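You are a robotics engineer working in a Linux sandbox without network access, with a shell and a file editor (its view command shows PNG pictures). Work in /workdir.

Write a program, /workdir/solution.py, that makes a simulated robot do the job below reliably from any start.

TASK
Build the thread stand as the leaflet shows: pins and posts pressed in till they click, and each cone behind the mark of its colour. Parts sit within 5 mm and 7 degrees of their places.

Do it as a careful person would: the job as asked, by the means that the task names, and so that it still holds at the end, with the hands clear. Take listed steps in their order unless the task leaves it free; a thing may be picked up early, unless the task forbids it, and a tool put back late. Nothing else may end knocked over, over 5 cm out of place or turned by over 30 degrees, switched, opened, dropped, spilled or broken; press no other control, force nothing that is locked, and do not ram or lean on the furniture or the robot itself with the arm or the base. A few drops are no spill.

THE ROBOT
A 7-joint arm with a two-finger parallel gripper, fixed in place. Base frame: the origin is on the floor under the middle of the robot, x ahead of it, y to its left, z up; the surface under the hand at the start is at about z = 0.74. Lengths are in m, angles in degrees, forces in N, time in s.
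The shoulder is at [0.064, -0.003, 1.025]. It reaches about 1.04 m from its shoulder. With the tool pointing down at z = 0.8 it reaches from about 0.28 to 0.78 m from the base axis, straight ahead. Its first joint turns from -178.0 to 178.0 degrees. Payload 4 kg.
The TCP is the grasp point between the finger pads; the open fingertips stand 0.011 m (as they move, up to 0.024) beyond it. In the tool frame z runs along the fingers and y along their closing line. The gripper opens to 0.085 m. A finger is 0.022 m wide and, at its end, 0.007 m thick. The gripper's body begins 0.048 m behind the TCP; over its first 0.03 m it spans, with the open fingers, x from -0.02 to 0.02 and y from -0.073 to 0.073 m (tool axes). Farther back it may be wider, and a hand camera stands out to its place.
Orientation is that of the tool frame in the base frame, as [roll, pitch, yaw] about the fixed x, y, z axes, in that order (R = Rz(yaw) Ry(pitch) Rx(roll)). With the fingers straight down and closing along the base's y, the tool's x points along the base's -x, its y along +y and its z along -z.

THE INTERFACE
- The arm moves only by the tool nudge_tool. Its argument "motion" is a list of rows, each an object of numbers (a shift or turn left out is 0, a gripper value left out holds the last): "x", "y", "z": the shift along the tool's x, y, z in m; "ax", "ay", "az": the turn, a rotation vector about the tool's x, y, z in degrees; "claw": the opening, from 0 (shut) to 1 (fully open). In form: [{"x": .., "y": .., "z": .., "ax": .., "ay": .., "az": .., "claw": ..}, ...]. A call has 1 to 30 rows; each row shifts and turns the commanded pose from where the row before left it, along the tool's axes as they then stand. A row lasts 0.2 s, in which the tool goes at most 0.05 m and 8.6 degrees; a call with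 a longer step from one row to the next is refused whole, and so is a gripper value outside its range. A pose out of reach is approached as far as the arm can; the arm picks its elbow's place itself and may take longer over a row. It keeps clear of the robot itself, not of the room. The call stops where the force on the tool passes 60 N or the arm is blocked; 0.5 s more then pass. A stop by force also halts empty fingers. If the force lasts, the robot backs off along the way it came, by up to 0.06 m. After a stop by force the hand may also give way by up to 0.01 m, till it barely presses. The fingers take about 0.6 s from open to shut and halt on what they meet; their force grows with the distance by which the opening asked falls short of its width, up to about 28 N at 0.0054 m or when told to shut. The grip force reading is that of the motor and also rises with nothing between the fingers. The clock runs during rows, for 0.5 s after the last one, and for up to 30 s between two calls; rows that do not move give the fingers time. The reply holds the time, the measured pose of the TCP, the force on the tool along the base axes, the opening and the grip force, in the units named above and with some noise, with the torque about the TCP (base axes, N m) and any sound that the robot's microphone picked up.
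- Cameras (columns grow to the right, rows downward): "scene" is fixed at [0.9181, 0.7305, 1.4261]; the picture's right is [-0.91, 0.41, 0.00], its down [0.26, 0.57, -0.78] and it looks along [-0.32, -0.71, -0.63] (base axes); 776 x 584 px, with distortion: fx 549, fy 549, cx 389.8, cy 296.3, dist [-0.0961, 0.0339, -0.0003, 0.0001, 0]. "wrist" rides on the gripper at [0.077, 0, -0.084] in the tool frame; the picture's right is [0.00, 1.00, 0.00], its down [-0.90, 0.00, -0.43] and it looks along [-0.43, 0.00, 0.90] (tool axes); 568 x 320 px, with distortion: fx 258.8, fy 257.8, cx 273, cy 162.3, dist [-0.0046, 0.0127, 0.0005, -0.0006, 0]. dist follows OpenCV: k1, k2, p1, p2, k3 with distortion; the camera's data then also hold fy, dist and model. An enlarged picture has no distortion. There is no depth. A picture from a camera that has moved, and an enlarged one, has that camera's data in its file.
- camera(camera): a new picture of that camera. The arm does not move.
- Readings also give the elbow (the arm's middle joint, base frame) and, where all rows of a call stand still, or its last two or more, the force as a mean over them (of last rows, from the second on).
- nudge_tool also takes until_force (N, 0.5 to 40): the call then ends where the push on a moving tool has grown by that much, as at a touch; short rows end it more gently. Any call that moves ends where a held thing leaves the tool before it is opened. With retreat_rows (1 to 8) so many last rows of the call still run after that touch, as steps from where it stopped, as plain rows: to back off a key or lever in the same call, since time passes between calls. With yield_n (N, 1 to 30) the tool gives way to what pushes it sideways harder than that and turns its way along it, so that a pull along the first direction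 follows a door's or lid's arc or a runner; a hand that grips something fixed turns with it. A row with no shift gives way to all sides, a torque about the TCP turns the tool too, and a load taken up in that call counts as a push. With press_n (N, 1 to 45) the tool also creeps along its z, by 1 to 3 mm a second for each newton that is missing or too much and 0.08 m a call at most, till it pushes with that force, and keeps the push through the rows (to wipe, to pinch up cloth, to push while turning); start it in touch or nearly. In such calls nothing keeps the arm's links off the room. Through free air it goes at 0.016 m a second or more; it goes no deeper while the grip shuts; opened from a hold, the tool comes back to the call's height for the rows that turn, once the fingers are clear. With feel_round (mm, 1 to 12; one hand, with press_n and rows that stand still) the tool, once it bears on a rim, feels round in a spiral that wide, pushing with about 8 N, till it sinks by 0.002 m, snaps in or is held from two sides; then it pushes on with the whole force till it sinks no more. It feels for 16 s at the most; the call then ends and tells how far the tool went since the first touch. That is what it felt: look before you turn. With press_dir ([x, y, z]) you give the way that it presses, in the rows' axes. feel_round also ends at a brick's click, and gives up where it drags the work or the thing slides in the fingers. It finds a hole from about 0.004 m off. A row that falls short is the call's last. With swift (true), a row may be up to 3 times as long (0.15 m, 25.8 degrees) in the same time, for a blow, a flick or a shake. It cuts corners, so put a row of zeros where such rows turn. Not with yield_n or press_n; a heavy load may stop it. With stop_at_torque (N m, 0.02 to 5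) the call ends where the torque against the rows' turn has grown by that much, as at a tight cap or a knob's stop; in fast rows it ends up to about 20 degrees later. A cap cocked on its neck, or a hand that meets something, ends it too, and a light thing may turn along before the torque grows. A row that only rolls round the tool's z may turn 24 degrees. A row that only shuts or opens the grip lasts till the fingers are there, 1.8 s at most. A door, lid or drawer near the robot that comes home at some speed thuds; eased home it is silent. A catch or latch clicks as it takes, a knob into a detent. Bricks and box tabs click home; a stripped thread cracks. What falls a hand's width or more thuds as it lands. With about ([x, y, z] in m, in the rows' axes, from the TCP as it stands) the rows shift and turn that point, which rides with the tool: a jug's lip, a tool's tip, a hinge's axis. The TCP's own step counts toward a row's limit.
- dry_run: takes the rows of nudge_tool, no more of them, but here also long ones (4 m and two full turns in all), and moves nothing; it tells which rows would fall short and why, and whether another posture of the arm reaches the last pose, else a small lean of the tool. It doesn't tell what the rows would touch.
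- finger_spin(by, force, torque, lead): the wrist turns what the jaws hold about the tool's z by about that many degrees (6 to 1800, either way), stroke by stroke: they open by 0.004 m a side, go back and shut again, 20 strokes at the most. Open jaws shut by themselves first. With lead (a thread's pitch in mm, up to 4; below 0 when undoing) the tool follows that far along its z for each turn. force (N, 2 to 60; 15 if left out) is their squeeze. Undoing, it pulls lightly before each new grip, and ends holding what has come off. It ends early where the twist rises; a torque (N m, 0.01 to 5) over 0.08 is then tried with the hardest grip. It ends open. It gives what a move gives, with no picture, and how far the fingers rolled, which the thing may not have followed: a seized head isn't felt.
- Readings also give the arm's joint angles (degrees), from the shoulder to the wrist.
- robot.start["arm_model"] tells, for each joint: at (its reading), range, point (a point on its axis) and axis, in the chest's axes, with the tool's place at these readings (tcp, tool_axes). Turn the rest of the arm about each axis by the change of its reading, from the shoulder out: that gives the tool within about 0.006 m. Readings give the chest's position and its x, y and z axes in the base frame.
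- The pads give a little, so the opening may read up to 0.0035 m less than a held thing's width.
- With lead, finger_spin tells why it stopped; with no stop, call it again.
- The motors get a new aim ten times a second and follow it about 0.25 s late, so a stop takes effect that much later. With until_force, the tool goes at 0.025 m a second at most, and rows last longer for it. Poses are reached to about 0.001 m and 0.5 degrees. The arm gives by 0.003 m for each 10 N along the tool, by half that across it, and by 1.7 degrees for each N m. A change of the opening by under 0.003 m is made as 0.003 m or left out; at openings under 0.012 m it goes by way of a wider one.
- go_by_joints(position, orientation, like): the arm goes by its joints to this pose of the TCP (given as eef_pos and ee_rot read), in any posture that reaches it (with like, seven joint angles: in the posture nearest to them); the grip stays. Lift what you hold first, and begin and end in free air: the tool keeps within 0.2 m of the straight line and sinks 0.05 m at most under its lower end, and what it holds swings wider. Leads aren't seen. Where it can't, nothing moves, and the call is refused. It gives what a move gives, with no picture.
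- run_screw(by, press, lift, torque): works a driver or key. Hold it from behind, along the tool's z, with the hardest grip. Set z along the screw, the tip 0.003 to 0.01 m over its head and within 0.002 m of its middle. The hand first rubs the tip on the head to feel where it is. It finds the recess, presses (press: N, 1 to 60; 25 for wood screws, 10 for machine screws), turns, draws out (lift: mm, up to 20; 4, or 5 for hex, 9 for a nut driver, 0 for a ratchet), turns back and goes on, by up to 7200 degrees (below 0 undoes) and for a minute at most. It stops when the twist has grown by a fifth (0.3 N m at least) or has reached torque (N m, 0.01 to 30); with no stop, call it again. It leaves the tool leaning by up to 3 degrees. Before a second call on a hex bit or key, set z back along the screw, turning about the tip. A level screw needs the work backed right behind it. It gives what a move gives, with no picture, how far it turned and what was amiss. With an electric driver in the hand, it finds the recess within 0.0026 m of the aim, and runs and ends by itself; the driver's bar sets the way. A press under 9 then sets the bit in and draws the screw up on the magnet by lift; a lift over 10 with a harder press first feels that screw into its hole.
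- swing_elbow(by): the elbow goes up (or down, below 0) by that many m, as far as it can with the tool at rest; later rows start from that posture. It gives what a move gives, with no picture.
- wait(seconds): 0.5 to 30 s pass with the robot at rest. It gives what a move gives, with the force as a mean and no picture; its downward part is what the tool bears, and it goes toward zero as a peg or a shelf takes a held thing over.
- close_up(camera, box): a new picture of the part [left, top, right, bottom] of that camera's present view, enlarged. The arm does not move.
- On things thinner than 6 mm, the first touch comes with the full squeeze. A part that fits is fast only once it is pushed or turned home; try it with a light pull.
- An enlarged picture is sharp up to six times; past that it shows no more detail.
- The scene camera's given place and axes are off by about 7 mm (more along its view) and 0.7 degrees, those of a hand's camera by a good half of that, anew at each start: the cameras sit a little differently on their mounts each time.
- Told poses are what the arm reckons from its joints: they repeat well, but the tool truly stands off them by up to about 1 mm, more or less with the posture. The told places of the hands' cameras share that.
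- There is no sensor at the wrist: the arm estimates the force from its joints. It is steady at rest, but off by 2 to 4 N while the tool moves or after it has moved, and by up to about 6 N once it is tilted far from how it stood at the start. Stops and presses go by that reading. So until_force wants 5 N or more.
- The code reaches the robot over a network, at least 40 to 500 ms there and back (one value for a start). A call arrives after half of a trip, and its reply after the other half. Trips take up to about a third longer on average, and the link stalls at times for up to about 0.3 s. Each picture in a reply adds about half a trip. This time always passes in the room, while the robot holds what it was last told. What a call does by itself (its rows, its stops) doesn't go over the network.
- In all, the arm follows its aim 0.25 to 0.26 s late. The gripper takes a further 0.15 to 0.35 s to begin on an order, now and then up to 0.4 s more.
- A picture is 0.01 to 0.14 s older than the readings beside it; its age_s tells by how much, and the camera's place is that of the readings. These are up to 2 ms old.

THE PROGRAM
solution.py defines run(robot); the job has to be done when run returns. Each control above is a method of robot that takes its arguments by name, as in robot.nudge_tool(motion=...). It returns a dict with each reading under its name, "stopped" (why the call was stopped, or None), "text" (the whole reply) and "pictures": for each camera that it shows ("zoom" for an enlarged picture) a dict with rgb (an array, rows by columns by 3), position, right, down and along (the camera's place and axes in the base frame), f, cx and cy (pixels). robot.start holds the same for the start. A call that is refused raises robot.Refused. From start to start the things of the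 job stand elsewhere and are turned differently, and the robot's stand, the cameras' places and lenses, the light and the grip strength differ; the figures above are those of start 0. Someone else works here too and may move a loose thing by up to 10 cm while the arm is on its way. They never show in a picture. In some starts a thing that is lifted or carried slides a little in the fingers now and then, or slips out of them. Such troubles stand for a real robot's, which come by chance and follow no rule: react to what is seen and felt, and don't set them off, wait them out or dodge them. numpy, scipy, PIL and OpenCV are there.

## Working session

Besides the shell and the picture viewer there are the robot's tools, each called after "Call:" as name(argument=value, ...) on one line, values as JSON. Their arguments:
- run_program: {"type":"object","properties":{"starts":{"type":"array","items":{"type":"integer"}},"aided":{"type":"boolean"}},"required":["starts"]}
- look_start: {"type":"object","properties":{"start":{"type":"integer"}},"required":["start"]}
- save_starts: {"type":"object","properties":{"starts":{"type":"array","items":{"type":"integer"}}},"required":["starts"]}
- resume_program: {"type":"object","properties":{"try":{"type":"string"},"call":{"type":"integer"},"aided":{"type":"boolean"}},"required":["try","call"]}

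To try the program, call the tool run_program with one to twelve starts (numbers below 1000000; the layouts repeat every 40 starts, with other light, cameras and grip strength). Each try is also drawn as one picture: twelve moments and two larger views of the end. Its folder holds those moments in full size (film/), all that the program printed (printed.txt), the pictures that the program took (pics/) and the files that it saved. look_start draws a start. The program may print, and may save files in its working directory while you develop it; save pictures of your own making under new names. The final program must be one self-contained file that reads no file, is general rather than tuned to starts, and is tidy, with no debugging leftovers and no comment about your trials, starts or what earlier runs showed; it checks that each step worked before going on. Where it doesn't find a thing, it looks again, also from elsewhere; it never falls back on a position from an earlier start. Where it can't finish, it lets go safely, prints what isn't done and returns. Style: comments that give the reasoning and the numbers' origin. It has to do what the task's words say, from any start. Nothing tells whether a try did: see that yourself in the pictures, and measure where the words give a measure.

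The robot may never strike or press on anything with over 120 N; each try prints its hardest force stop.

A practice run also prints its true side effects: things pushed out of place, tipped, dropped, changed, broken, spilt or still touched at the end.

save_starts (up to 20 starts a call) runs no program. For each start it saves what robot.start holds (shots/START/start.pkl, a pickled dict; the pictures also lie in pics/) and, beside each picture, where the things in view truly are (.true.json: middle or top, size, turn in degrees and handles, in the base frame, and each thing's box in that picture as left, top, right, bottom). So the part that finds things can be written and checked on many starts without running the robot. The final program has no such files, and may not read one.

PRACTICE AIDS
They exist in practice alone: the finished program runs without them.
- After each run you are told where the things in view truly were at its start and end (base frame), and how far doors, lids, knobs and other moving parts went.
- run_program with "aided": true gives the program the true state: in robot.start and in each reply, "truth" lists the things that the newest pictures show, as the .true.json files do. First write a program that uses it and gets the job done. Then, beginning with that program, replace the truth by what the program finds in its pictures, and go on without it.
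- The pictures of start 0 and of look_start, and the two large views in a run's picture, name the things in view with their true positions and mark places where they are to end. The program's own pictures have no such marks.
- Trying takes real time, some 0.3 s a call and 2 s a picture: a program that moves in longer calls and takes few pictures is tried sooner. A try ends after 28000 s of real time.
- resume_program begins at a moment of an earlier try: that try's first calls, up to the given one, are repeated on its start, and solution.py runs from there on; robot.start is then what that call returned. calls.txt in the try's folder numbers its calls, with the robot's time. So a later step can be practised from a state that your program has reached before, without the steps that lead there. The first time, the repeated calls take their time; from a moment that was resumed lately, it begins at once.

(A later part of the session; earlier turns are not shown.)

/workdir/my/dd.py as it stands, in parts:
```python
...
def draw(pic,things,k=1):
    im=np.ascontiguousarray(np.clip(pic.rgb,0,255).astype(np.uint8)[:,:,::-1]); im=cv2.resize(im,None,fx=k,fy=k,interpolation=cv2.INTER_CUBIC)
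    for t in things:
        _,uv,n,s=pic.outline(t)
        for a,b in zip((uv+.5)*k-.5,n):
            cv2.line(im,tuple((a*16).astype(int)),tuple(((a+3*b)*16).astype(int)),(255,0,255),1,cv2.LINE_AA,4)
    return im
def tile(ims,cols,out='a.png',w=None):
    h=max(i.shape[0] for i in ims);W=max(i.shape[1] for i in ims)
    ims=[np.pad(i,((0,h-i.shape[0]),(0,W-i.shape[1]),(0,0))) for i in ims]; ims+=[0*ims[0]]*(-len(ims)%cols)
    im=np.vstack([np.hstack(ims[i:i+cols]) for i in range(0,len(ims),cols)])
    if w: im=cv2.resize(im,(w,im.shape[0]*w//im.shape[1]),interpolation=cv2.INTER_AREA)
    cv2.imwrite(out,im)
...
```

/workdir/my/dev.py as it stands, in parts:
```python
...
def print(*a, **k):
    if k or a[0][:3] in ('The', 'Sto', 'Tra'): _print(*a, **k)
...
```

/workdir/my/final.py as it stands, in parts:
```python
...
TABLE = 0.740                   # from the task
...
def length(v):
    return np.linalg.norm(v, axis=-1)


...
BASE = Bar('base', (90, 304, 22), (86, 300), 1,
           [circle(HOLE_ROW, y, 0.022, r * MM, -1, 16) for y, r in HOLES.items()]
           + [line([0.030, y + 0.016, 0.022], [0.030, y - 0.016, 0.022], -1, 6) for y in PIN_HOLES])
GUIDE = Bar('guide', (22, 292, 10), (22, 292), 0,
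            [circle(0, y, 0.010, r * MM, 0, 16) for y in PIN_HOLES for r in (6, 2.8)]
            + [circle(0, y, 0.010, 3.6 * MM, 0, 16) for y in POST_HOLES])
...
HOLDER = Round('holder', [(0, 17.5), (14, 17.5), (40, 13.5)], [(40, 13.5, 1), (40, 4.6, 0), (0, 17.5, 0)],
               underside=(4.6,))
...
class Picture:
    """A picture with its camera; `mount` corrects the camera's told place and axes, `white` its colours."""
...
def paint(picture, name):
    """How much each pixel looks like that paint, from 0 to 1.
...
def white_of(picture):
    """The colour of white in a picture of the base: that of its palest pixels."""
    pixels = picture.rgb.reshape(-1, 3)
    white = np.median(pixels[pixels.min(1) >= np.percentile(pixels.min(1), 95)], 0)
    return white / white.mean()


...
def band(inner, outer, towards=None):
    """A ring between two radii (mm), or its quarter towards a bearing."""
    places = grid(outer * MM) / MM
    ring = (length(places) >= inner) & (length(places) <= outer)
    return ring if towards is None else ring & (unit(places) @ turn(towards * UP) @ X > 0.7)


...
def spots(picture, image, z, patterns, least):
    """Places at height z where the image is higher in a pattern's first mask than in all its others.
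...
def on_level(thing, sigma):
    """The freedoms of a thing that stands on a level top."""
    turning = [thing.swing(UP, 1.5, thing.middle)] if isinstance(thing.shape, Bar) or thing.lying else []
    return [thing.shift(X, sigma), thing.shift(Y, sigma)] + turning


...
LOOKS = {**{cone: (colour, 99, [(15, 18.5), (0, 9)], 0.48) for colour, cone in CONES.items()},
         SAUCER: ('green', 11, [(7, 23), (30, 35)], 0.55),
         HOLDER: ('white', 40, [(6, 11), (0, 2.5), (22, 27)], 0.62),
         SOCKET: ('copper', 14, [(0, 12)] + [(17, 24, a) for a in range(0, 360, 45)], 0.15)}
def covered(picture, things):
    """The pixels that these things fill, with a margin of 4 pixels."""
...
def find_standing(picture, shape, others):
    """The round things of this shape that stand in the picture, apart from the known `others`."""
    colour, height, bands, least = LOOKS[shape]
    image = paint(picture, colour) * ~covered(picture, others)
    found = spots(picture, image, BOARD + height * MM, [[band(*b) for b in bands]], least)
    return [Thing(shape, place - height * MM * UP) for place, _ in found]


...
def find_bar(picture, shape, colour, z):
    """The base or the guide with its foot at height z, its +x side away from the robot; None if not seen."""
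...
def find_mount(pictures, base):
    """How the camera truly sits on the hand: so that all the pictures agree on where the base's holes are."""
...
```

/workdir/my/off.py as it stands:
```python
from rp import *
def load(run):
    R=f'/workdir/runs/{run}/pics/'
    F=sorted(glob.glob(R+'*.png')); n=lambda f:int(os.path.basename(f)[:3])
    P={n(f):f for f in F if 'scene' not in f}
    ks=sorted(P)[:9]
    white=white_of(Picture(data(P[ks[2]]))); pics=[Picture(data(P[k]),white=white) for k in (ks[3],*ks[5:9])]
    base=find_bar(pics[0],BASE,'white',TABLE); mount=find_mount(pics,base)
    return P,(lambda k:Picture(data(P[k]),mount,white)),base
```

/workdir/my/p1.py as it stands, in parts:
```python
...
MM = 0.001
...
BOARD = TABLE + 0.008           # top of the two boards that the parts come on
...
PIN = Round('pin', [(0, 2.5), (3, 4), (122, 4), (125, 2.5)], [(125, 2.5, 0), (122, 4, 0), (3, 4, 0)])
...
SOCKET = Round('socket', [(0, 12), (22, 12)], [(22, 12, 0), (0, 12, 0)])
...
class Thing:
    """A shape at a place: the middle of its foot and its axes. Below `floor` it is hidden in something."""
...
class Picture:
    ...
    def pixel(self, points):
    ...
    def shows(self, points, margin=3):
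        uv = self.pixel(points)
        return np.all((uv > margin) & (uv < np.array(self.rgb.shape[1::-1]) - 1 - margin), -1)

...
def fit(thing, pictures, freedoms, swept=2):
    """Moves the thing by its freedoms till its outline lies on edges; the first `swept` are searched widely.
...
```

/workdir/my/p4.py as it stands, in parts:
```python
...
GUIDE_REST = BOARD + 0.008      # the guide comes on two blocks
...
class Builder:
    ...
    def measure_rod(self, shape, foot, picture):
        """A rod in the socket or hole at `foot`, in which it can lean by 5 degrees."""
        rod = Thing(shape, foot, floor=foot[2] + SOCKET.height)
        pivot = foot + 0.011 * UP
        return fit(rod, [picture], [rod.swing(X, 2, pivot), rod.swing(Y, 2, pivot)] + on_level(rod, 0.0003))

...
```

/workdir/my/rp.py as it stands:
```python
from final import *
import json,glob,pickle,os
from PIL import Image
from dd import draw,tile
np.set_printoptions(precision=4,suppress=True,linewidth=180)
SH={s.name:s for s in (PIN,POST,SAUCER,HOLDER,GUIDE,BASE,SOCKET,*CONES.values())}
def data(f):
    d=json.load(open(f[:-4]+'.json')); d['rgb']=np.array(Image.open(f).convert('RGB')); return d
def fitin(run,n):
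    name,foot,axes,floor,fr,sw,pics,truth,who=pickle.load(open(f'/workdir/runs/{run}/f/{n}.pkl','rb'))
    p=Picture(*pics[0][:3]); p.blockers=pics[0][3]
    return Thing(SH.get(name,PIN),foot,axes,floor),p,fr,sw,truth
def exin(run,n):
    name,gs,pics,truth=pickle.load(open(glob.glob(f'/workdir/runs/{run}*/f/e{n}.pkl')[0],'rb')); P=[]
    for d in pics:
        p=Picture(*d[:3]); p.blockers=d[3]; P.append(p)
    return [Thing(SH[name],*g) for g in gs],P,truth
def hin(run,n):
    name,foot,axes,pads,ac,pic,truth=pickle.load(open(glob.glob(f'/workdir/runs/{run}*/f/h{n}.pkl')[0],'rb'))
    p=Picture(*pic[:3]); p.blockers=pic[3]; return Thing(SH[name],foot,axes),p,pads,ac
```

```bash
cd /workdir/my; cat > d27.py <<'E'
from off import *
P,pic,base=load('045_start247')
I=[]
p=pic(33)
colour,height,bands,least=LOOKS[SOCKET]
print([s[0] for s in spots(p,paint(p,colour),BOARD+height*MM,[[band(*b) for b in bands]],least)])
for k in [34,35,36,37,38,39,40,42,68,69,70,71,72,74,75,76,122,123,124,125,126,127,128]:
    p=pic(k)
    for f in ([0.571,0.189,BOARD],[0.661,0.192,BOARD],[0.75,0.195,BOARD]):
        s=Thing(SOCKET,f)
        if p.shows(s.top) and abs(p.pixel(s.top)[1]-160)<90:
            s,q=fit(s,[p],on_level(s,0.004)); r,qq=Builder.measure_rod(None,PIN,s.foot,p); print(k,s.foot,round(q,2),round(qq,2))
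            if f[0]<0.6: I.append(draw(p,[s]))
tile(I[:4],2,'b.png')
E
python d27.py; grep -n "def fit" -A95 p1.py
```

```text
[array([0.6746, 0.1949, 0.762 ]), array([0.7646, 0.1949, 0.762 ]), array([0.5981, 0.1889, 0.762 ]), array([0.7856, 0.2429, 0.762 ]), array([0.5246, 0.1769, 0.762 ]), array([0.5981, 0.3089, 0.762 ]), array([0.5681, 0.2729, 0.762 ]), array([0.6776, 0.3449, 0.762 ])]
42 [0.571 0.189 0.748] 0.85 0.86
74 [0.5709 0.1887 0.748 ] 0.83 0.88
122 [0.7503 0.1959 0.748 ] 0.75 0.8
124 [0.7504 0.1958 0.748 ] 0.73 0.96
125 [0.5711 0.1895 0.748 ] 0.62 0.87
128 [0.571  0.1894 0.748 ] 0.59 0.79
400:def fit(thing, pictures, freedoms, swept=2):
401-    """Moves the thing by its freedoms till its outline lies on edges; the first `swept` are searched widely.
402-
403-    Rings and shadows make false peaks, so several starts are refined. Gives the moved thing and its share.
404-    """
405-    freedoms = np.array(freedoms)
406-    starts = [np.zeros(swept)] + sweep(thing, pictures, freedoms[:swept])
407-    results = [refine(thing, pictures, freedoms, np.r_[start, np.zeros(len(freedoms) - swept)]) for start in starts]
408-    amounts, share = max(results, key=lambda result: result[1] - 0.004 * result[0] @ result[0])
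409-    return thing.moved(amounts @ freedoms), share
```

View /workdir/my/b.png

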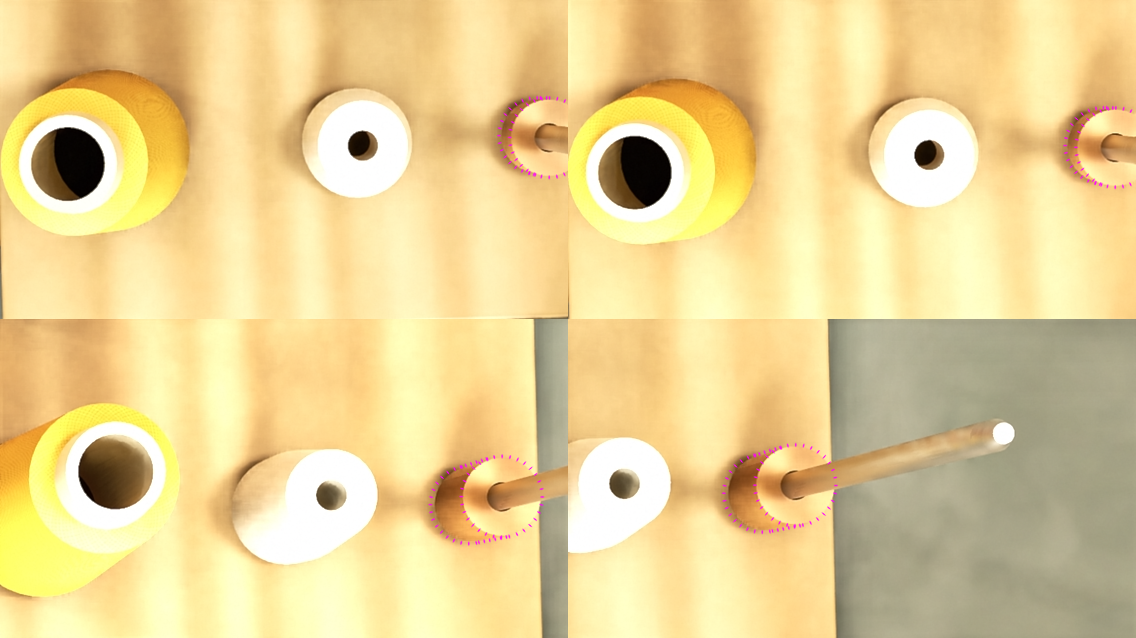

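```bash
cd /workdir/my; cat p1.py
```

```text
"""Builds the thread stand: pins, saucers, holders, cones, posts and the guide, in the leaflet's order.

Everything is found with the wrist camera, whose mount is first calibrated on the holes of the base.
Parts are spotted by colour and then measured by fitting their outlines to enlarged pictures: before
each grasp, again in the hand together with their seat, and once more after they are let go.
Lengths are in m (tables of shapes in mm), angles in degrees, forces in N.
"""
import itertools

import cv2
import numpy as np
from scipy.ndimage import maximum_filter
from scipy.optimize import least_squares
from scipy.spatial.transform import Rotation

MM = 0.001
X, Y, UP = np.eye(3)

TABLE = 0.740                   # from the task
BOARD = TABLE + 0.008           # top of the two boards that the parts come on
DECK = TABLE + 0.022            # top of the base
ROD_FOOT = DECK - 0.014         # the base's holes are 14 mm deep


# ---------------------------------------------------------------- geometry

def turn(vector):
    return Rotation.from_rotvec(vector, degrees=True).as_matrix()


def turn_vector(matrix):
    return Rotation.from_matrix(matrix).as_rotvec(degrees=True)


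def length(v):
    return np.linalg.norm(v, axis=-1)


def unit(v):
    return v / np.maximum(length(v), 1e-12)[..., None]


def bearing(v):
    return np.degrees(np.arctan2(v[1], v[0]))


def wrapped(angle):
    return (angle + 180) % 360 - 180


def yaw_of(axes):
    """The yaw of tool axes, as `hand` takes it."""
    return wrapped(bearing(axes[:, 1]) + 90)


def hand(yaw, tilt):
    """Tool axes with the camera towards `yaw` and the wrist leaning back from it by `tilt`."""
    return turn(yaw * UP) @ turn(-tilt * Y) @ np.diag([1.0, -1.0, -1.0])


# ---------------------------------------------------------------- the parts

HUE = 2                         # the sign of an edge at which the colour changes, as it doesn't at a shadow's


def circle(x, y, z, r, sign, count=32):
    """Edge points as rows of (place, tangent, sign). Sign: 1 bright inside, -1 dark inside, 0 either, or HUE."""
    a = np.arange(count) * 2 * np.pi / count
    c, s, one = np.cos(a), np.sin(a), np.ones(count)
    return np.c_[x + r * c, y + r * s, z * one, -s, c, 0 * one, sign * one]


def line(start, end, sign, count):
    """Edge points along a line whose inside is to its left."""
    start, end = np.array(start), np.array(end)
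    places = np.linspace(start, end, 2 * count + 1)[1::2]
    return np.c_[places, np.tile([*unit(end - start), sign], (count, 1))]


class Round:
    """A turned part: its profile as (height, radius), the rings that show as (height, radius, sign),
    the radii of those that show only on its underside, and the sign of its flanks."""

    def __init__(self, name, profile, rings, underside=(), flanks=0):
        self.name, self.flanks = name, flanks
        self.h, self.r = np.array(profile, float).T * MM
        self.height = self.h[-1]
        self.rings = np.vstack([circle(0, 0, h * MM, r * MM, sign) for h, r, sign in rings])
        self.underside = [circle(0, 0, 0, r * MM, 0) for r in underside]
        heights = np.linspace(0, self.height, int(self.height / 0.008) + 2)
        self.spine = np.c_[0 * heights, 0 * heights, heights]

    def distance(self, p):
        """Distance of points in the part's frame from its surface, below 0 inside."""
        out = length(p[..., :2]) - np.interp(p[..., 2], self.h, self.r)
        beyond = np.maximum(-p[..., 2], p[..., 2] - self.height)
        return np.where((out > 0) & (beyond > 0), np.hypot(out, beyond), np.maximum(out, beyond))

    def balls(self):
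        """Balls that trace the surface, as rows of (place, radius)."""
        rims = [circle(0, 0, h, np.interp(h, self.h, self.r) - 0.003, 0, 12)[:, :3] for h in self.spine[:, 2]]
        places = self.spine if self.r.max() < 0.006 else np.vstack(rims)
        places = np.c_[places[:, :2], np.clip(places[:, 2], 0.004, self.height - 0.004)]
        return np.c_[places, np.full(len(places), 0.004)]

    def edges(self, eye):
        """The rings and the flanks' silhouettes that show from `eye`."""
        rows = np.vstack([self.rings] + (self.underside if eye[2] < 0 else []))
        side_on = abs(unit(eye - self.height / 2 * UP)[2]) < 0.5
        if side_on:     # rings are then mere lines, and the holes in its ends don't show
            rim = length(rows[:, :2]) > 0.6 * np.interp(rows[:, 2], self.h, self.r)
            rows = rows[rim][::2 if self.r.max() > 0.006 else 4] * [1, 1, 1, 1, 1, 1, 0]
        rows = [rows]
        for h0, h1, r0, r1 in zip(self.h, self.h[1:], self.r, self.r[1:]):
            # A sight line grazes a conical flank at this angle from the eye's side.
            cosine = (r0 + (r1 - r0) * (eye[2] - h0) / (h1 - h0)) / max(length(eye[:2]), 1e-6)
            if h1 - h0 > 0.008 and abs(cosine) < 0.95:
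                for side in (1, -1):
                    out = turn((bearing(eye) + side * np.degrees(np.arccos(cosine))) * UP) @ X
                    ends = [r0 * out + h0 * UP, r1 * out + h1 * UP][::side]
                    seen = length(np.cross(ends[1] - ends[0], unit(eye - ends[0])))
                    rows.append(line(*ends, self.flanks, min(int(seen / 0.0015), 48 if side_on else 24)))
        rows = np.vstack(rows)
        rays = rows[:, None, :3] + unit(eye - rows[:, :3])[:, None] * np.geomspace(0.001, 0.2, 20)[:, None]
        return rows[self.distance(rays).min(1) > -0.0001]


class Bar:
    """A flat part that is long along its y: its size, the size of its top, and edge points on that top."""

    def __init__(self, name, size, top, sign, details):
        self.name, self.size, self.details = name, np.array(size) * MM, np.vstack(details)
        self.height = self.size[2]
        x, y = np.array(top) * MM / 2
        corners = np.array([[x, -y, 0], [x, y, 0], [-x, y, 0], [-x, -y, 0]]) + self.height * UP
        self.sides = np.vstack([line(a, b, sign, int(length(b - a) / 0.008))
                                for a, b in zip(corners, np.roll(corners, -1, 0))])
        self.spine = np.linspace([0, -y, self.height / 2], [0, y, self.height / 2], 30)

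    def distance(self, p):
        out = np.abs(p - self.height / 2 * UP) - self.size / 2
        return length(np.maximum(out, 0)) + np.minimum(out.max(-1), 0)

    def balls(self):
        half = self.height / 2
        return np.array([[*(p + s * (self.size[0] / 2 - half) * X), half] for p in self.spine for s in (1, -1)])

    def edges(self, eye):
        """A side whose wall shows is left out: there the wall's foot is the stronger edge."""
        facing = (np.cross(self.sides[:, 3:6], UP) * unit(eye - self.sides[:, :3])).sum(1)
        return np.vstack([self.sides[facing < 0.03], self.details])


class Easel:
    """The leaflet on its easel, as a wedge that rises towards the robot from its lower edge."""
    name, height, slope = 'leaflet', 0.27, np.radians(62)

    def distance(self, p):
        face = p[..., 0] * np.sin(self.slope) + p[..., 2] * np.cos(self.slope)
        crest = np.hypot(np.maximum(p[..., 0] + self.height / np.tan(self.slope), 0), p[..., 2] - self.height)
        return np.maximum(np.where(p[..., 2] > self.height, crest, face), np.abs(p[..., 1]) - 0.31)


# All measured in calibrated enlarged pictures. The base's marks are on its +x side; its holes are
# 4 mm off the middle, away from them.
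PIN_HOLES = (0.078, 0.0, -0.078)
POST_HOLES = (0.135, -0.135)
HOLE_ROW = -0.004
HOLES = {**{y: 4.5 for y in PIN_HOLES}, **{y: 5.5 for y in POST_HOLES}}       # radii
BASE = Bar('base', (90, 304, 22), (86, 300), 1,
           [circle(HOLE_ROW, y, 0.022, r * MM, -1, 16) for y, r in HOLES.items()]
           + [line([0.030, y + 0.016, 0.022], [0.030, y - 0.016, 0.022], -1, 6) for y in PIN_HOLES])
GUIDE = Bar('guide', (22, 292, 10), (22, 292), 0,
            [circle(0, y, 0.010, r * MM, 0, 16) for y in PIN_HOLES for r in (6, 2.8)]
            + [circle(0, y, 0.010, 3.6 * MM, 0, 16) for y in POST_HOLES])
PIN = Round('pin', [(0, 2.5), (3, 4), (122, 4), (125, 2.5)], [(125, 2.5, 0), (122, 4, 0), (3, 4, 0)])
POST = Round('post', [(0, 3.5), (3, 5), (215, 5), (215.01, 3), (230, 3), (233, 1.5)],
             [(215, 5, -1), (215, 3, 1), (230, 3, 0), (233, 1.5, 1), (3, 5, 0)])
SAUCER = Round('saucer', [(0, 27), (9, 27), (9.01, 25.5), (11, 25.5)], [(11, 25.5, 1), (11, 4.6, 0), (9, 27, 0)],
               underside=(27, 4.6))
HOLDER = Round('holder', [(0, 17.5), (14, 17.5), (40, 13.5)], [(40, 13.5, 1), (40, 4.6, 0), (0, 17.5, 0)],
               underside=(4.6,))
CONES = {colour: Round(colour + ' cone', [(0, 23), (8, 23), (8.01, 26), (97, 19.5), (100, 13.5), (110, 12.5)],
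                       [(110, 12.5, 0), (110, 9.5, -1), (97, 19.5, 0), (8.01, 26, 0)], underside=(23,), flanks=HUE)
         for colour in ('red', 'yellow', 'blue')}
SOCKET = Round('socket', [(0, 12), (22, 12)], [(22, 12, 0), (0, 12, 0)])
RODS = (PIN, POST)
WIDTHS = {PIN: 0.008, POST: 0.010, SAUCER: 0.054, HOLDER: 0.035, GUIDE: 0.022,       # between the pads
          **{cone: 0.045 for cone in CONES.values()}}


class Thing:
    """A shape at a place: the middle of its foot and its axes. Below `floor` it is hidden in something."""

    def __init__(self, shape, foot, axes=np.eye(3), floor=0.0):
        self.shape, self.foot, self.axes, self.floor = shape, np.array(foot, float), axes, floor

    def point(self, local):
        return self.foot + np.asarray(local) @ self.axes.T

    def local(self, points):
        return (points - self.foot) @ self.axes

    def distance(self, points):
        return self.shape.distance(self.local(points))

    def balls(self):
        balls = self.shape.balls()
        return np.c_[self.point(balls[:, :3]), balls[:, 3]]

    @property
    def top(self):
        return self.point(self.shape.height * UP)

    @property
    def middle(self):
        return self.point(self.shape.height / 2 * UP)

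    @property
    def lowest(self):
        balls = self.balls()
        return (balls[:, 2] - balls[:, 3]).min()

    @property
    def lean(self):
        return np.degrees(np.arccos(np.clip(self.axes[2, 2], -1, 1)))

    @property
    def lying(self):
        return 45 < self.lean < 135

    @property
    def flipped(self):
        return Thing(self.shape, self.top, self.axes @ turn(180 * X))

    def edges(self, eye):
        rows = self.shape.edges(self.local(eye))
        rows = rows[self.point(rows[:, :3])[:, 2] > self.floor]
        return self.point(rows[:, :3]), rows[:, 3:6] @ self.axes.T, rows[:, 6]

    def moved(self, twist):
        """Shifted by twist[:3] and turned about its foot by twist[3:] (radians)."""
        return Thing(self.shape, self.foot + twist[:3], turn(np.degrees(twist[3:])) @ self.axes, self.floor)

    def shift(self, direction, sigma):
        """A freedom for `fit`: a shift that is likely to be about `sigma` long."""
        return np.r_[direction * sigma, 0, 0, 0]

    def swing(self, axis, sigma, pivot=None):
        """A freedom for `fit`: a turn about `pivot` that is likely to be about `sigma` wide."""
        spin = axis * np.radians(sigma)
        return np.r_[np.cross(spin, 0 * UP if pivot is None else self.foot - pivot), spin]


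def centred(shape, middle, axes):
    return Thing(shape, middle - shape.height / 2 * axes[:, 2], axes)


# ---------------------------------------------------------------- pictures

class Picture:
    """A picture with its camera; `mount` corrects the camera's told place and axes, `white` its colours."""

    def __init__(self, data, mount=np.zeros(6), white=np.ones(3)):
        self.rgb = (data['rgb'] / white).astype(np.float32)
        self.log = np.log(self.rgb + 12)            # contrasts in it are the same in light and in shade
        self.focal = np.array([data['f'], data.get('fy', data['f'])])
        self.centre = np.array([data['cx'], data['cy']])
        self.dist = data.get('dist', np.zeros(5))
        u, _, v = np.linalg.svd(np.array([data['right'], data['down'], data['along']]).T)
        self.told = np.array(data['position']), u @ v
        self.remount(mount)
        self.blockers = np.zeros((0, 4))            # balls (place, radius) that hide what is behind them

    def remount(self, mount):
        place, axes = self.told
        self.eye, self.axes = place + axes @ mount[:3], axes @ turn(np.degrees(mount[3:]))

    def pixel(self, points):
        d = (points - self.eye) @ self.axes
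        q = d[..., :2] / np.maximum(d[..., 2:], 0.001)
        if np.any(self.dist):
            k1, k2, p1, p2, k3 = self.dist
            x, y = q[..., 0], q[..., 1]
            r = x * x + y * y
            gain = 1 + r * (k1 + r * (k2 + r * k3))
            q = np.stack([x * gain + 2 * p1 * x * y + p2 * (r + 2 * x * x),
                          y * gain + p1 * (r + 2 * y * y) + 2 * p2 * x * y], -1)
        return q * self.focal + self.centre

    def shows(self, points, margin=3):
        uv = self.pixel(points)
        return np.all((uv > margin) & (uv < np.array(self.rgb.shape[1::-1]) - 1 - margin), -1)

    def scale(self, points):
        """Pixels per metre at these points."""
        return self.focal[0] / np.maximum((points - self.eye) @ self.axes[:, 2], 0.001)

    def hide_behind(self, things):
        self.blockers = np.vstack([self.blockers] + [t.balls() + [0, 0, 0, 0.002] for t in things])
        return self

    def hidden(self, points):
        centres, radii = self.blockers[:, :3] - self.eye, self.blockers[:, 3]
        along = unit(points - self.eye) @ centres.T
        in_line = length(centres) ** 2 - along ** 2 < radii ** 2
        return (in_line & (along > radii) & (along < length(points - self.eye)[:, None] - radii)).any(1)

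    def outline(self, thing):
        """The thing's edge points in this picture: places, pixels, outward normals and signs."""
        places, tangents, signs = thing.edges(self.eye)
        keep = self.shows(places) & ~self.hidden(places)
        places, uv = places[keep], self.pixel(places[keep])
        along = unit(self.pixel(places + 1e-5 * tangents[keep]) - uv)
        return places, uv, along[:, ::-1] * [-1, 1], signs[keep]


def sample(image, uv):
    uv = uv.astype(np.float32)
    return cv2.remap(image, uv[..., 0], uv[..., 1], cv2.INTER_LINEAR, borderMode=cv2.BORDER_REPLICATE)


def contrast(image, uv, normals, signs, blur):
    """How strong an edge with these normals and signs is at these pixels."""
    image = cv2.GaussianBlur(image, (0, 0), blur)
    step = sample(image, uv - blur * normals) - sample(image, uv + blur * normals)
    light = step.mean(-1)
    either, hue = length(step) / np.sqrt(3), length(step - light[..., None])
    return np.select([signs == 0, signs == HUE], [either, hue], signs * light)


# ---------------------------------------------------------------- fitting outlines

def displacement(thing, places, twists):
    """How far each of the twists (rows) moves each of the places, to first order."""
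    return twists[:, None, :3] + np.cross(twists[:, None, 3:], places - thing.foot)


def sweep(thing, pictures, freedoms):
    """Tries a grid over three sigmas of the freedoms; gives the amounts at the four peaks of edge under the outline."""
    outlines = [(picture, *picture.outline(thing)) for picture in pictures]
    outlines = [o for o in outlines if len(o[1])]
    if not outlines:
        return []
    travel = 6 * np.max([length(p.pixel(places + displacement(thing, places, freedoms)) - uv).max(1)
                         for p, places, uv, _, _ in outlines], 0)
    pitch = max(1.5, (np.prod(travel + 1) / 6000) ** (1 / len(freedoms)))       # pixels between tries
    counts = [int(t / pitch) // 2 * 2 + 3 for t in travel]
    grid = np.array(list(itertools.product(*[np.linspace(-3, 3, count) for count in counts])))
    total = np.zeros(len(grid))
    for picture, places, _, normals, signs in outlines:
        uv = picture.pixel(places + displacement(thing, places, grid @ freedoms))
        total += np.tanh(contrast(picture.log, uv, normals, signs, max(1.0, pitch / 2)) / 0.15).sum(1)
    total *= 1 - 0.005 * (grid ** 2).sum(1)
    peaks = np.flatnonzero(total == maximum_filter(total.reshape(counts), 3).ravel())
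    return list(grid[peaks[np.argsort(-total[peaks])[:4]]])


def nearest_edges(picture, uv, normals, signs, reach):
    """For each outline point, how far along its normal the best edge is (pixels) and how sure it is."""
    offsets = np.arange(-2 * np.ceil(reach) - 2, 2 * np.ceil(reach) + 2.1) / 2
    tries = uv + offsets[:, None, None] * normals
    steepness = contrast(picture.rgb, tries, normals, signs, 1.0)       # the log would shift a blurred edge
    strength = contrast(picture.log, tries[1:-1], normals, signs, 1.0)
    before, middle, after = steepness[:-2], steepness[1:-1], steepness[2:]
    peaks = (middle >= before) & (middle > after) & (strength > 0.03)   # 3 % is above the grain
    sure = np.tanh(strength / 0.15) * peaks
    best = np.argmax(sure * np.exp(-(offsets[1:-1, None] / reach) ** 2), 0), np.arange(len(uv))
    fine = 0.25 * (before - after)[best] / np.minimum((before - 2 * middle + after)[best], -1e-6)
    return offsets[1:-1][best[0]] + np.clip(fine, -0.25, 0.25), sure[best]


def refine(thing, pictures, freedoms, amounts):
    """Draws the outline onto the edges near it; gives the amounts and the share of the outline that found an edge."""
    for reach in (6, 4, 3, 2, 2, 2):
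        moved = thing.moved(amounts @ freedoms)
        slopes, misses, sure, slack = [], [], [], []
        for picture in pictures:
            places, uv, normals, signs = picture.outline(moved)
            if len(uv):
                nudged = picture.pixel(places + 0.01 * displacement(moved, places, freedoms))
                slopes.append(((nudged - uv) * normals).sum(-1).T / 0.01)
                miss, certainty = nearest_edges(picture, uv, normals, signs, reach)
                misses.append(miss)
                sure.append(certainty)
                slack.append(0.6 + 0.00012 * picture.scale(places))     # grain, and 0.12 mm for the shapes
        if not slopes:
            return amounts, 0.0
        slopes, misses, sure, slack = map(np.concatenate, (slopes, misses, sure, slack))
        step = np.zeros(len(freedoms))
        for width in (reach / 2, 1, 0.5, 0.5):
            # Points count for a third, since neighbours err alike; far ones are another thing's edges.
            weights = sure / slack ** 2 / 3 / (1 + ((misses - slopes @ step) / (width * slack)) ** 2)
            weighted = slopes.T * weights
            step = np.linalg.solve(weighted @ slopes + np.eye(len(step)), weighted @ misses - amounts)
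        amounts = amounts + step
    return amounts, np.mean((sure > 0) & (np.abs(misses - slopes @ step) < slack))


def fit(thing, pictures, freedoms, swept=2):
    """Moves the thing by its freedoms till its outline lies on edges; the first `swept` are searched widely.

    Rings and shadows make false peaks, so several starts are refined. Gives the moved thing and its share.
    """
    freedoms = np.array(freedoms)
    starts = [np.zeros(swept)] + sweep(thing, pictures, freedoms[:swept])
    results = [refine(thing, pictures, freedoms, np.r_[start, np.zeros(len(freedoms) - swept)]) for start in starts]
    amounts, share = max(results, key=lambda result: result[1] - 0.004 * result[0] @ result[0])
    return thing.moved(amounts @ freedoms), share
```

```bash
cd /workdir/my; cat > d28.py <<'E'
from off import *
P,pic,base=load('045_start247')
I=[]
for k in (67,79,107,121):
    p=pic(k)
    colour,height,bands,least=LOOKS[HOLDER]
    im=paint(p,'white'); print(k,np.exp(np.median(p.log.mean(2)))-12,[s[0] for s in spots(p,im,BOARD+height*MM,[[band(*b) for b in bands]],least)])
    if k in (79,121): I+=[np.clip(p.rgb,0,255).astype(np.uint8)[:,:,::-1],np.repeat((im*255).astype(np.uint8)[...,None],3,2)]
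tile(I,2,'b.png')
E
python d28.py; ls ../runs | sed 's/_.*//' | sort | uniq -c | awk '{printf "%s:%s ",$2,$1}'; nproc
```

```text
67 175.8124 [array([0.5688, 0.2481, 0.788 ]), array([0.6588, 0.2526, 0.788 ]), array([0.7473, 0.2556, 0.788 ])]
79 173.17892 [array([0.5668, 0.2491, 0.788 ]), array([0.6568, 0.2521, 0.788 ]), array([0.7468, 0.2551, 0.788 ])]
107 159.93274 [array([0.6594, 0.2522, 0.788 ]), array([0.7479, 0.2537, 0.788 ])]
121 192.55933 []
002:1 004:1 005:1 006:1 007:1 008:1 009:1 010:1 011:1 012:10 013:8 014:1 015:1 016:1 017:8 018:6 019:12 020:6 021:3 022:12 023:4 024:12 025:1 026:1 027:2 028:2 029:2 030:4 031:1 032:4 033:4 034:4 035:3 036:4 037:3 038:1 039:1 040:12 041:1 042:1 043:4 044:3 045:12 2
```

View /workdir/my/b.png

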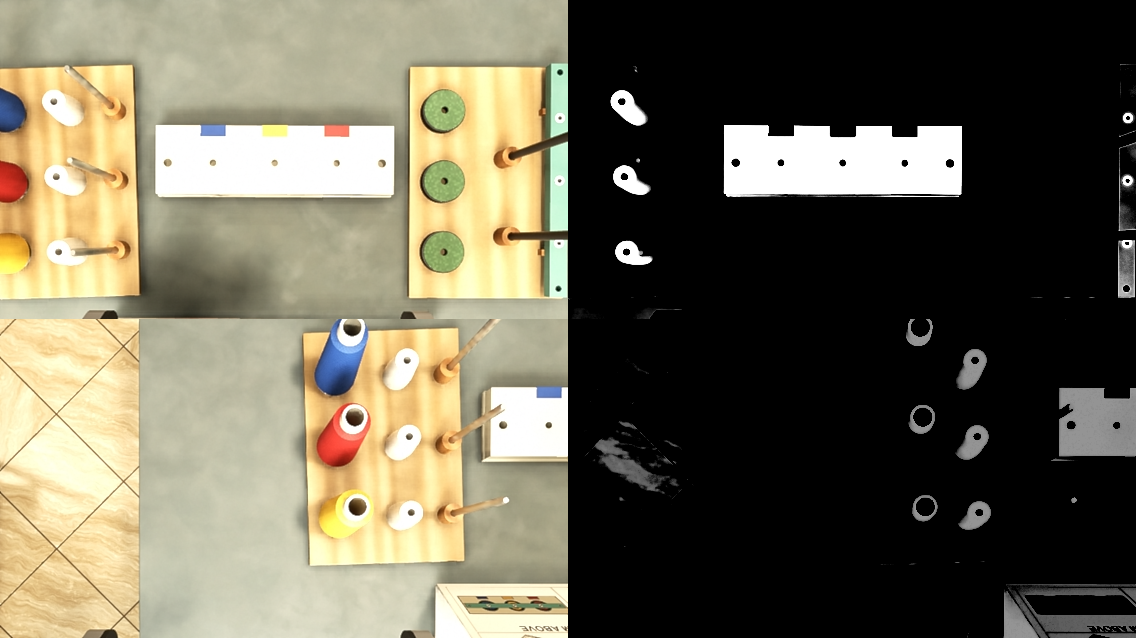

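```bash
cd /workdir/my; cat > mkset.py <<'E'
from off import *
import sys
out={}
for r in sorted(os.listdir('/workdir/runs'))[::-1]:
    if int(r[:3])<17: continue
    s=int(r.split('start')[1].split('_')[0])
    if s in out: continue
    try:
        R=f'/workdir/runs/{r}/pics/'
        F=sorted(glob.glob(R+'*.png')); n=lambda f:int(os.path.basename(f)[:3])
        P={n(f):f for f in F if 'scene' not in f and n(f)<60}
        ks=sorted(P)[:9]
        J={k:json.load(open(P[k][:-3]+'json')) for k in P}
        v=[next(k for k in sorted(P) if abs(J[k]['position'][1]-y)<0.01 and J[k]['position'][2]>1.24 and 330<J[k]['f']<450) for y in (-0.28,0.28)]
        white=white_of(Picture(data(P[ks[2]]))); pics=[Picture(data(P[k]),white=white) for k in (ks[3],*ks[5:9])]
        base=find_bar(pics[0],BASE,'white',TABLE); mount=find_mount(pics,base)
        assert mount is not None
        out[s]=([P[k] for k in v],mount,white,base.foot,base.axes)
    except Exception as e: print(r,repr(e)[:60])
pickle.dump(out,open('sv.pkl','wb')); print(len(out))
E
time python mkset.py
```

```text
039_start16 StopIteration()
038_start27 StopIteration()
037_start8 StopIteration()
037_start27 StopIteration()
037_start16 StopIteration()
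036_start33 StopIteration()
036_start27 StopIteration()
036_start21 StopIteration()
036_start16 StopIteration()
035_start9 StopIteration()
035_start14 StopIteration()
035_start11 StopIteration()
034_start9 StopIteration()
034_start7 StopIteration()
034_start5 StopIteration()
034_start2 StopIteration()
033_start7 StopIteration()
033_start5 StopIteration()
033_start2 StopIteration()
032_start7 StopIteration()
032_start5 StopIteration()
032_start2 StopIteration()
031_start2 StopIteration()
030_start5 StopIteration()
030_start2 StopIteration()
030_start1 StopIteration()
029_start219 StopIteration()
029_start212 StopIteration()
028_start219 StopIteration()
028_start212 StopIteration()
027_start219 StopIteration()
027_start212 StopIteration()
026_start219 StopIteration()
025_start219 StopIteration()
024_start223 StopIteration()
024_start222 StopIteration()
024_start221 StopIteration()
024_start220 StopIteration()
024_start219 StopIteration()
024_start218 StopIteration()
024_start217 StopIteration()
024_start216 StopIteration()
024_start215 StopIteration()
024_start214 StopIteration()
024_start213 StopIteration()
024_start212 StopIteration()
023_start210 StopIteration()
023_start208 StopIteration()
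023_start204 StopIteration()
023_start200 StopIteration()
022_start211 StopIteration()
022_start210 StopIteration()
022_start209 StopIteration()
022_start208 StopIteration()
022_start207 StopIteration()
022_start206 StopIteration()
022_start205 StopIteration()
022_start204 StopIteration()
022_start203 StopIteration()
022_start202 StopIteration()
022_start201 StopIteration()
022_start200 StopIteration()
021_start138 StopIteration()
021_start137 StopIteration()
021_start136 StopIteration()
020_start135 StopIteration()
020_start134 StopIteration()
020_start133 StopIteration()
020_start132 StopIteration()
020_start131 StopIteration()
020_start130 StopIteration()
019_start121 StopIteration()
019_start120 StopIteration()
019_start119 StopIteration()
019_start118 StopIteration()
019_start117 StopIteration()
019_start116 StopIteration()
019_start115 StopIteration()
019_start114 StopIteration()
019_start113 StopIteration()
019_start112 StopIteration()
019_start110 StopIteration()
019_start103 StopIteration()
018_start111 StopIteration()
018_start110 StopIteration()
018_start109 StopIteration()
018_start103 StopIteration()
018_start102 StopIteration()
018_start101 StopIteration()
017_start113 StopIteration()
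017_start112 StopIteration()
017_start111 StopIteration()
017_start110 StopIteration()
017_start109 StopIteration()
017_start103 StopIteration()
017_start102 StopIteration()
017_start101 StopIteration()
28
real	2m5.452s
user	1m56.525s
sys	0m10.930s
```

```bash
cd /workdir/my; python - <<'E'
import glob,json,os,numpy as np
for r in ('024_start212','019_start112','012_start5'):
  print(r)
  for f in sorted(glob.glob(f'/workdir/runs/{r}/pics/*.json')):
    k=int(os.path.basename(f)[:3]); d=json.load(open(f))
    if k<50 and d['f']<600: print(k,np.round(d['position'],3),round(d['f']),end=' | ')
E
```

```text
024_start212
019_start112
012_start5
```

```bash
cd /workdir/my; cat > t30.py <<'E'
from rp import *
S=pickle.load(open('sv.pkl','rb'))
def edge(p):
    log=cv2.GaussianBlur(p.log,(0,0),0.7)
    return np.tanh(np.sqrt((np.array(np.gradient(log,axis=(0,1)))**2).sum((0,3)))/0.08).astype(np.float32)
def things(p,base):
    L=[]
    g=find_bar(p,GUIDE,'teal',GUIDE_REST); L+=[g] if g else []
    for sh in LOOKS:
        if sh is not SOCKET: L+=find_standing(p,sh,L+[base])
    return L
T={}
if not os.path.exists('svt.pkl'):
  for s,(fs,mount,white,f,a) in S.items():
    for f_,nom in zip(fs,([(.59,-.305),(.69,-.305)],[(.57,.19),(.66,.19),(.75,.19)])):
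        p=Picture(data(f_),mount,white); r=[]
        for n in nom:
            k=Thing(SOCKET,[*n,BOARD]); k,q=fit(k,[p],on_level(k,0.006)); r.append(k.foot)
        T[f_]=r; print(s,np.round(r,3)[:,:2].tolist())
  pickle.dump(T,open('svt.pkl','wb'))
T=pickle.load(open('svt.pkl','rb'))
E
python t30.py | head -20; cat > t31.py <<'E'
from t30 import *
I=[]
for s in list(S)[:8]:
    fs,mount,white,f,a=S[s]
    for f_ in fs:
        p=Picture(data(f_),mount,white); I.append(draw(p,[Thing(SOCKET,x) for x in T[f_]])[40:,150:420])
tile(I,4,'b.png')
E
python t31.py
```

```text
247 [[0.59, -0.304], [0.69, -0.304]]
247 [[0.571, 0.189], [0.661, 0.192], [0.75, 0.195]]
246 [[0.589, -0.303], [0.685, -0.304]]
246 [[0.57, 0.187], [0.66, 0.187], [0.75, 0.187]]
245 [[0.59, -0.302], [0.69, -0.303]]
245 [[0.57, 0.189], [0.659, 0.189], [0.749, 0.188]]
244 [[0.59, -0.305], [0.69, -0.305]]
244 [[0.57, 0.187], [0.66, 0.187], [0.75, 0.187]]
243 [[0.589, -0.304], [0.689, -0.305]]
243 [[0.57, 0.187], [0.66, 0.187], [0.756, 0.183]]
242 [[0.59, -0.304], [0.685, -0.305]]
242 [[0.57, 0.188], [0.66, 0.188], [0.749, 0.188]]
241 [[0.591, -0.303], [0.692, -0.305]]
241 [[0.571, 0.189], [0.661, 0.189], [0.751, 0.188]]
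240 [[0.589, -0.303], [0.689, -0.305]]
240 [[0.57, 0.188], [0.659, 0.188], [0.756, 0.184]]
239 [[0.59, -0.305], [0.69, -0.305]]
239 [[0.571, 0.187], [0.66, 0.187], [0.75, 0.186]]
238 [[0.59, -0.304], [0.69, -0.305]]
238 [[0.57, 0.188], [0.66, 0.188], [0.749, 0.187]]
```

View /workdir/my/b.png

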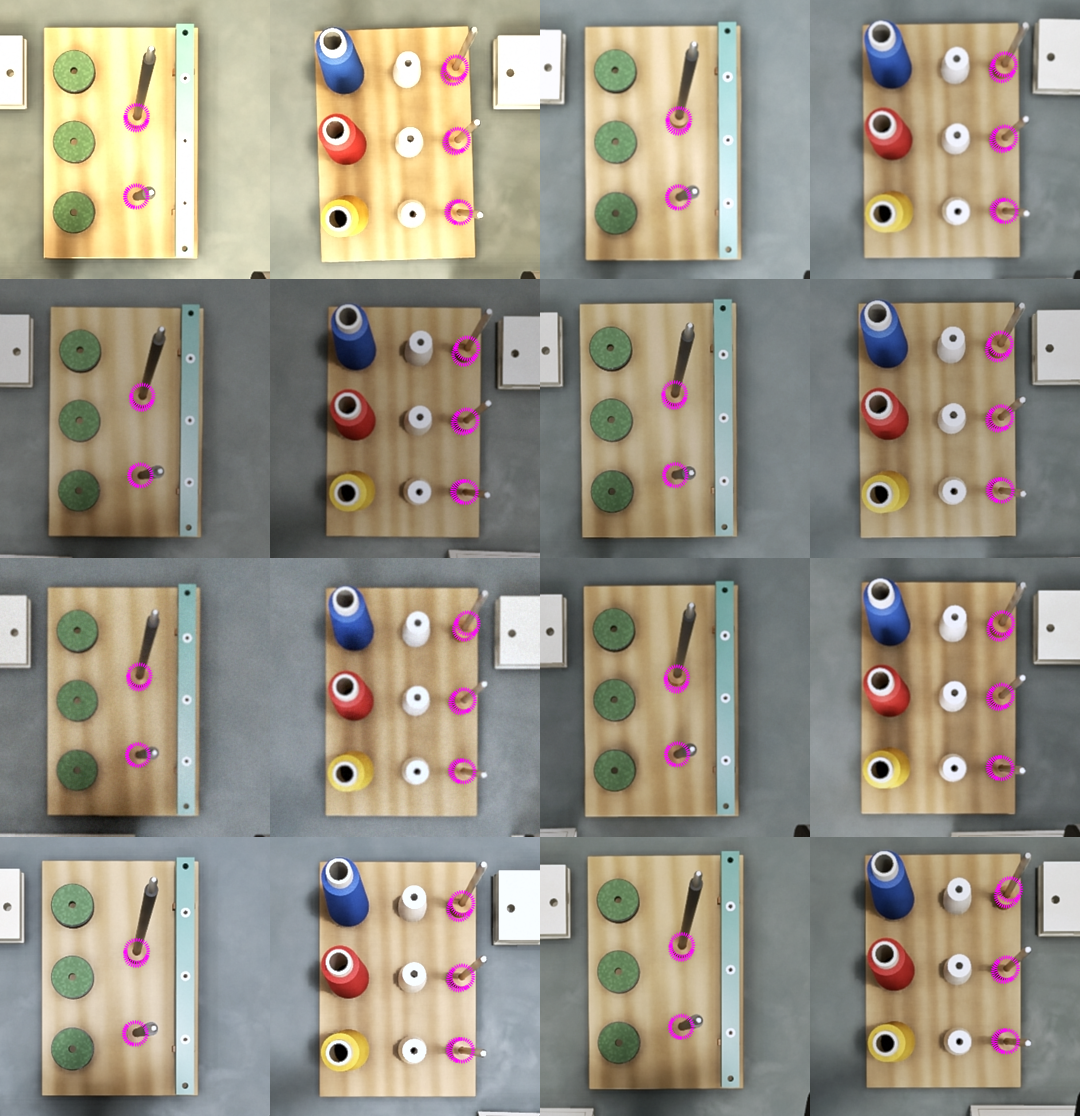

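```bash
cd /workdir/my; cat > t32.py <<'E'
from t30 import *
def cop(p,kind):
    red, blue = p.log[..., 0] - p.log[..., 1], p.log[..., 2] - p.log[..., 1]
    wood = cv2.erode(paint(p, 'wood'), np.ones((3, 3)))
    v,sc,sg={'r':(red,.15,12),'b':(-blue,.15,12),'rb':(red-blue,.3,12)}[kind]
    around = cv2.GaussianBlur(v * wood, (0, 0), sg) / (cv2.GaussianBlur(wood, (0, 0), sg) + 1e-3)
    return wood * np.clip((v - around) / sc, -1, 1)
res={}
for s,(fs,mount,white,f,a) in S.items():
  base=Thing(BASE,f,a)
  for f_ in fs:
    d=data(f_); p0=Picture(d,mount,white); L=things(p0,base); cov=covered(p0,L+[base]); med=np.median(d['rgb'])
    for tgt in (0,175,195):
        if tgt: d2=dict(d); d2['rgb']=np.clip(d['rgb']*max(tgt/med,1),0,255); p=Picture(d2,mount,np.ones(3)) 
        else: p=p0
        for kind in ('r','b','rb','e'):
            if kind=='e':
                wood=cv2.morphologyEx(paint(p,'wood'),cv2.MORPH_CLOSE,np.ones((11,11)))
                c=spots(p,edge(p)*wood*~cov,BOARD+0.018,[[band(0,13),band(18,26)]],0.08)
            else: c=spots(p,cop(p,kind)*~cov,BOARD+0.014,[[band(*b) for b in LOOKS[SOCKET][2]]],0.15)
            for t in T[f_]:
                res.setdefault((tgt,kind),[]).append((min([length((x[0]-t)[:2]) for x in c]+[1])*1e3,len(c),s))
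for k,v in res.items():
    v=np.array(v); print(k,'>10mm',(v[:,0]>10).sum(),'>28mm',(v[:,0]>28).sum(),'of',len(v),'cands',v[:,1].mean().round(1),v[v[:,2]==247,0].round())
E
time python t32.py
```

```text
(0, 'r') >10mm 8 >28mm 1 of 140 cands 4.1 [ 5. 11. 27. 14. 14.]
(0, 'b') >10mm 46 >28mm 26 of 140 cands 7.9 [30. 70. 27. 12.  6.]
(0, 'rb') >10mm 24 >28mm 15 of 140 cands 5.7 [ 6.  8. 27. 14.  6.]
(0, 'e') >10mm 61 >28mm 20 of 140 cands 8.0 [10.  4.  9. 10. 10.]
(175, 'r') >10mm 22 >28mm 1 of 140 cands 5.7 [ 5. 11. 27. 14. 14.]
(175, 'b') >10mm 65 >28mm 43 of 140 cands 6.4 [30. 70. 27. 12.  6.]
(175, 'rb') >10mm 38 >28mm 22 of 140 cands 5.8 [ 6.  8. 27. 14.  6.]
(175, 'e') >10mm 59 >28mm 16 of 140 cands 8.0 [10.  4.  9. 10. 10.]
(195, 'r') >10mm 44 >28mm 16 of 140 cands 4.6 [ 5. 10.  6.  7.  7.]
(195, 'b') >10mm 86 >28mm 68 of 140 cands 3.3 [115.  70.  50.   7.   4.]
(195, 'rb') >10mm 70 >28mm 56 of 140 cands 3.5 [6. 8. 6. 6. 6.]
(195, 'e') >10mm 48 >28mm 10 of 140 cands 8.0 [10.  4.  9. 11. 10.]
real	3m53.216s
user	3m44.801s
sys	0m9.601s
```

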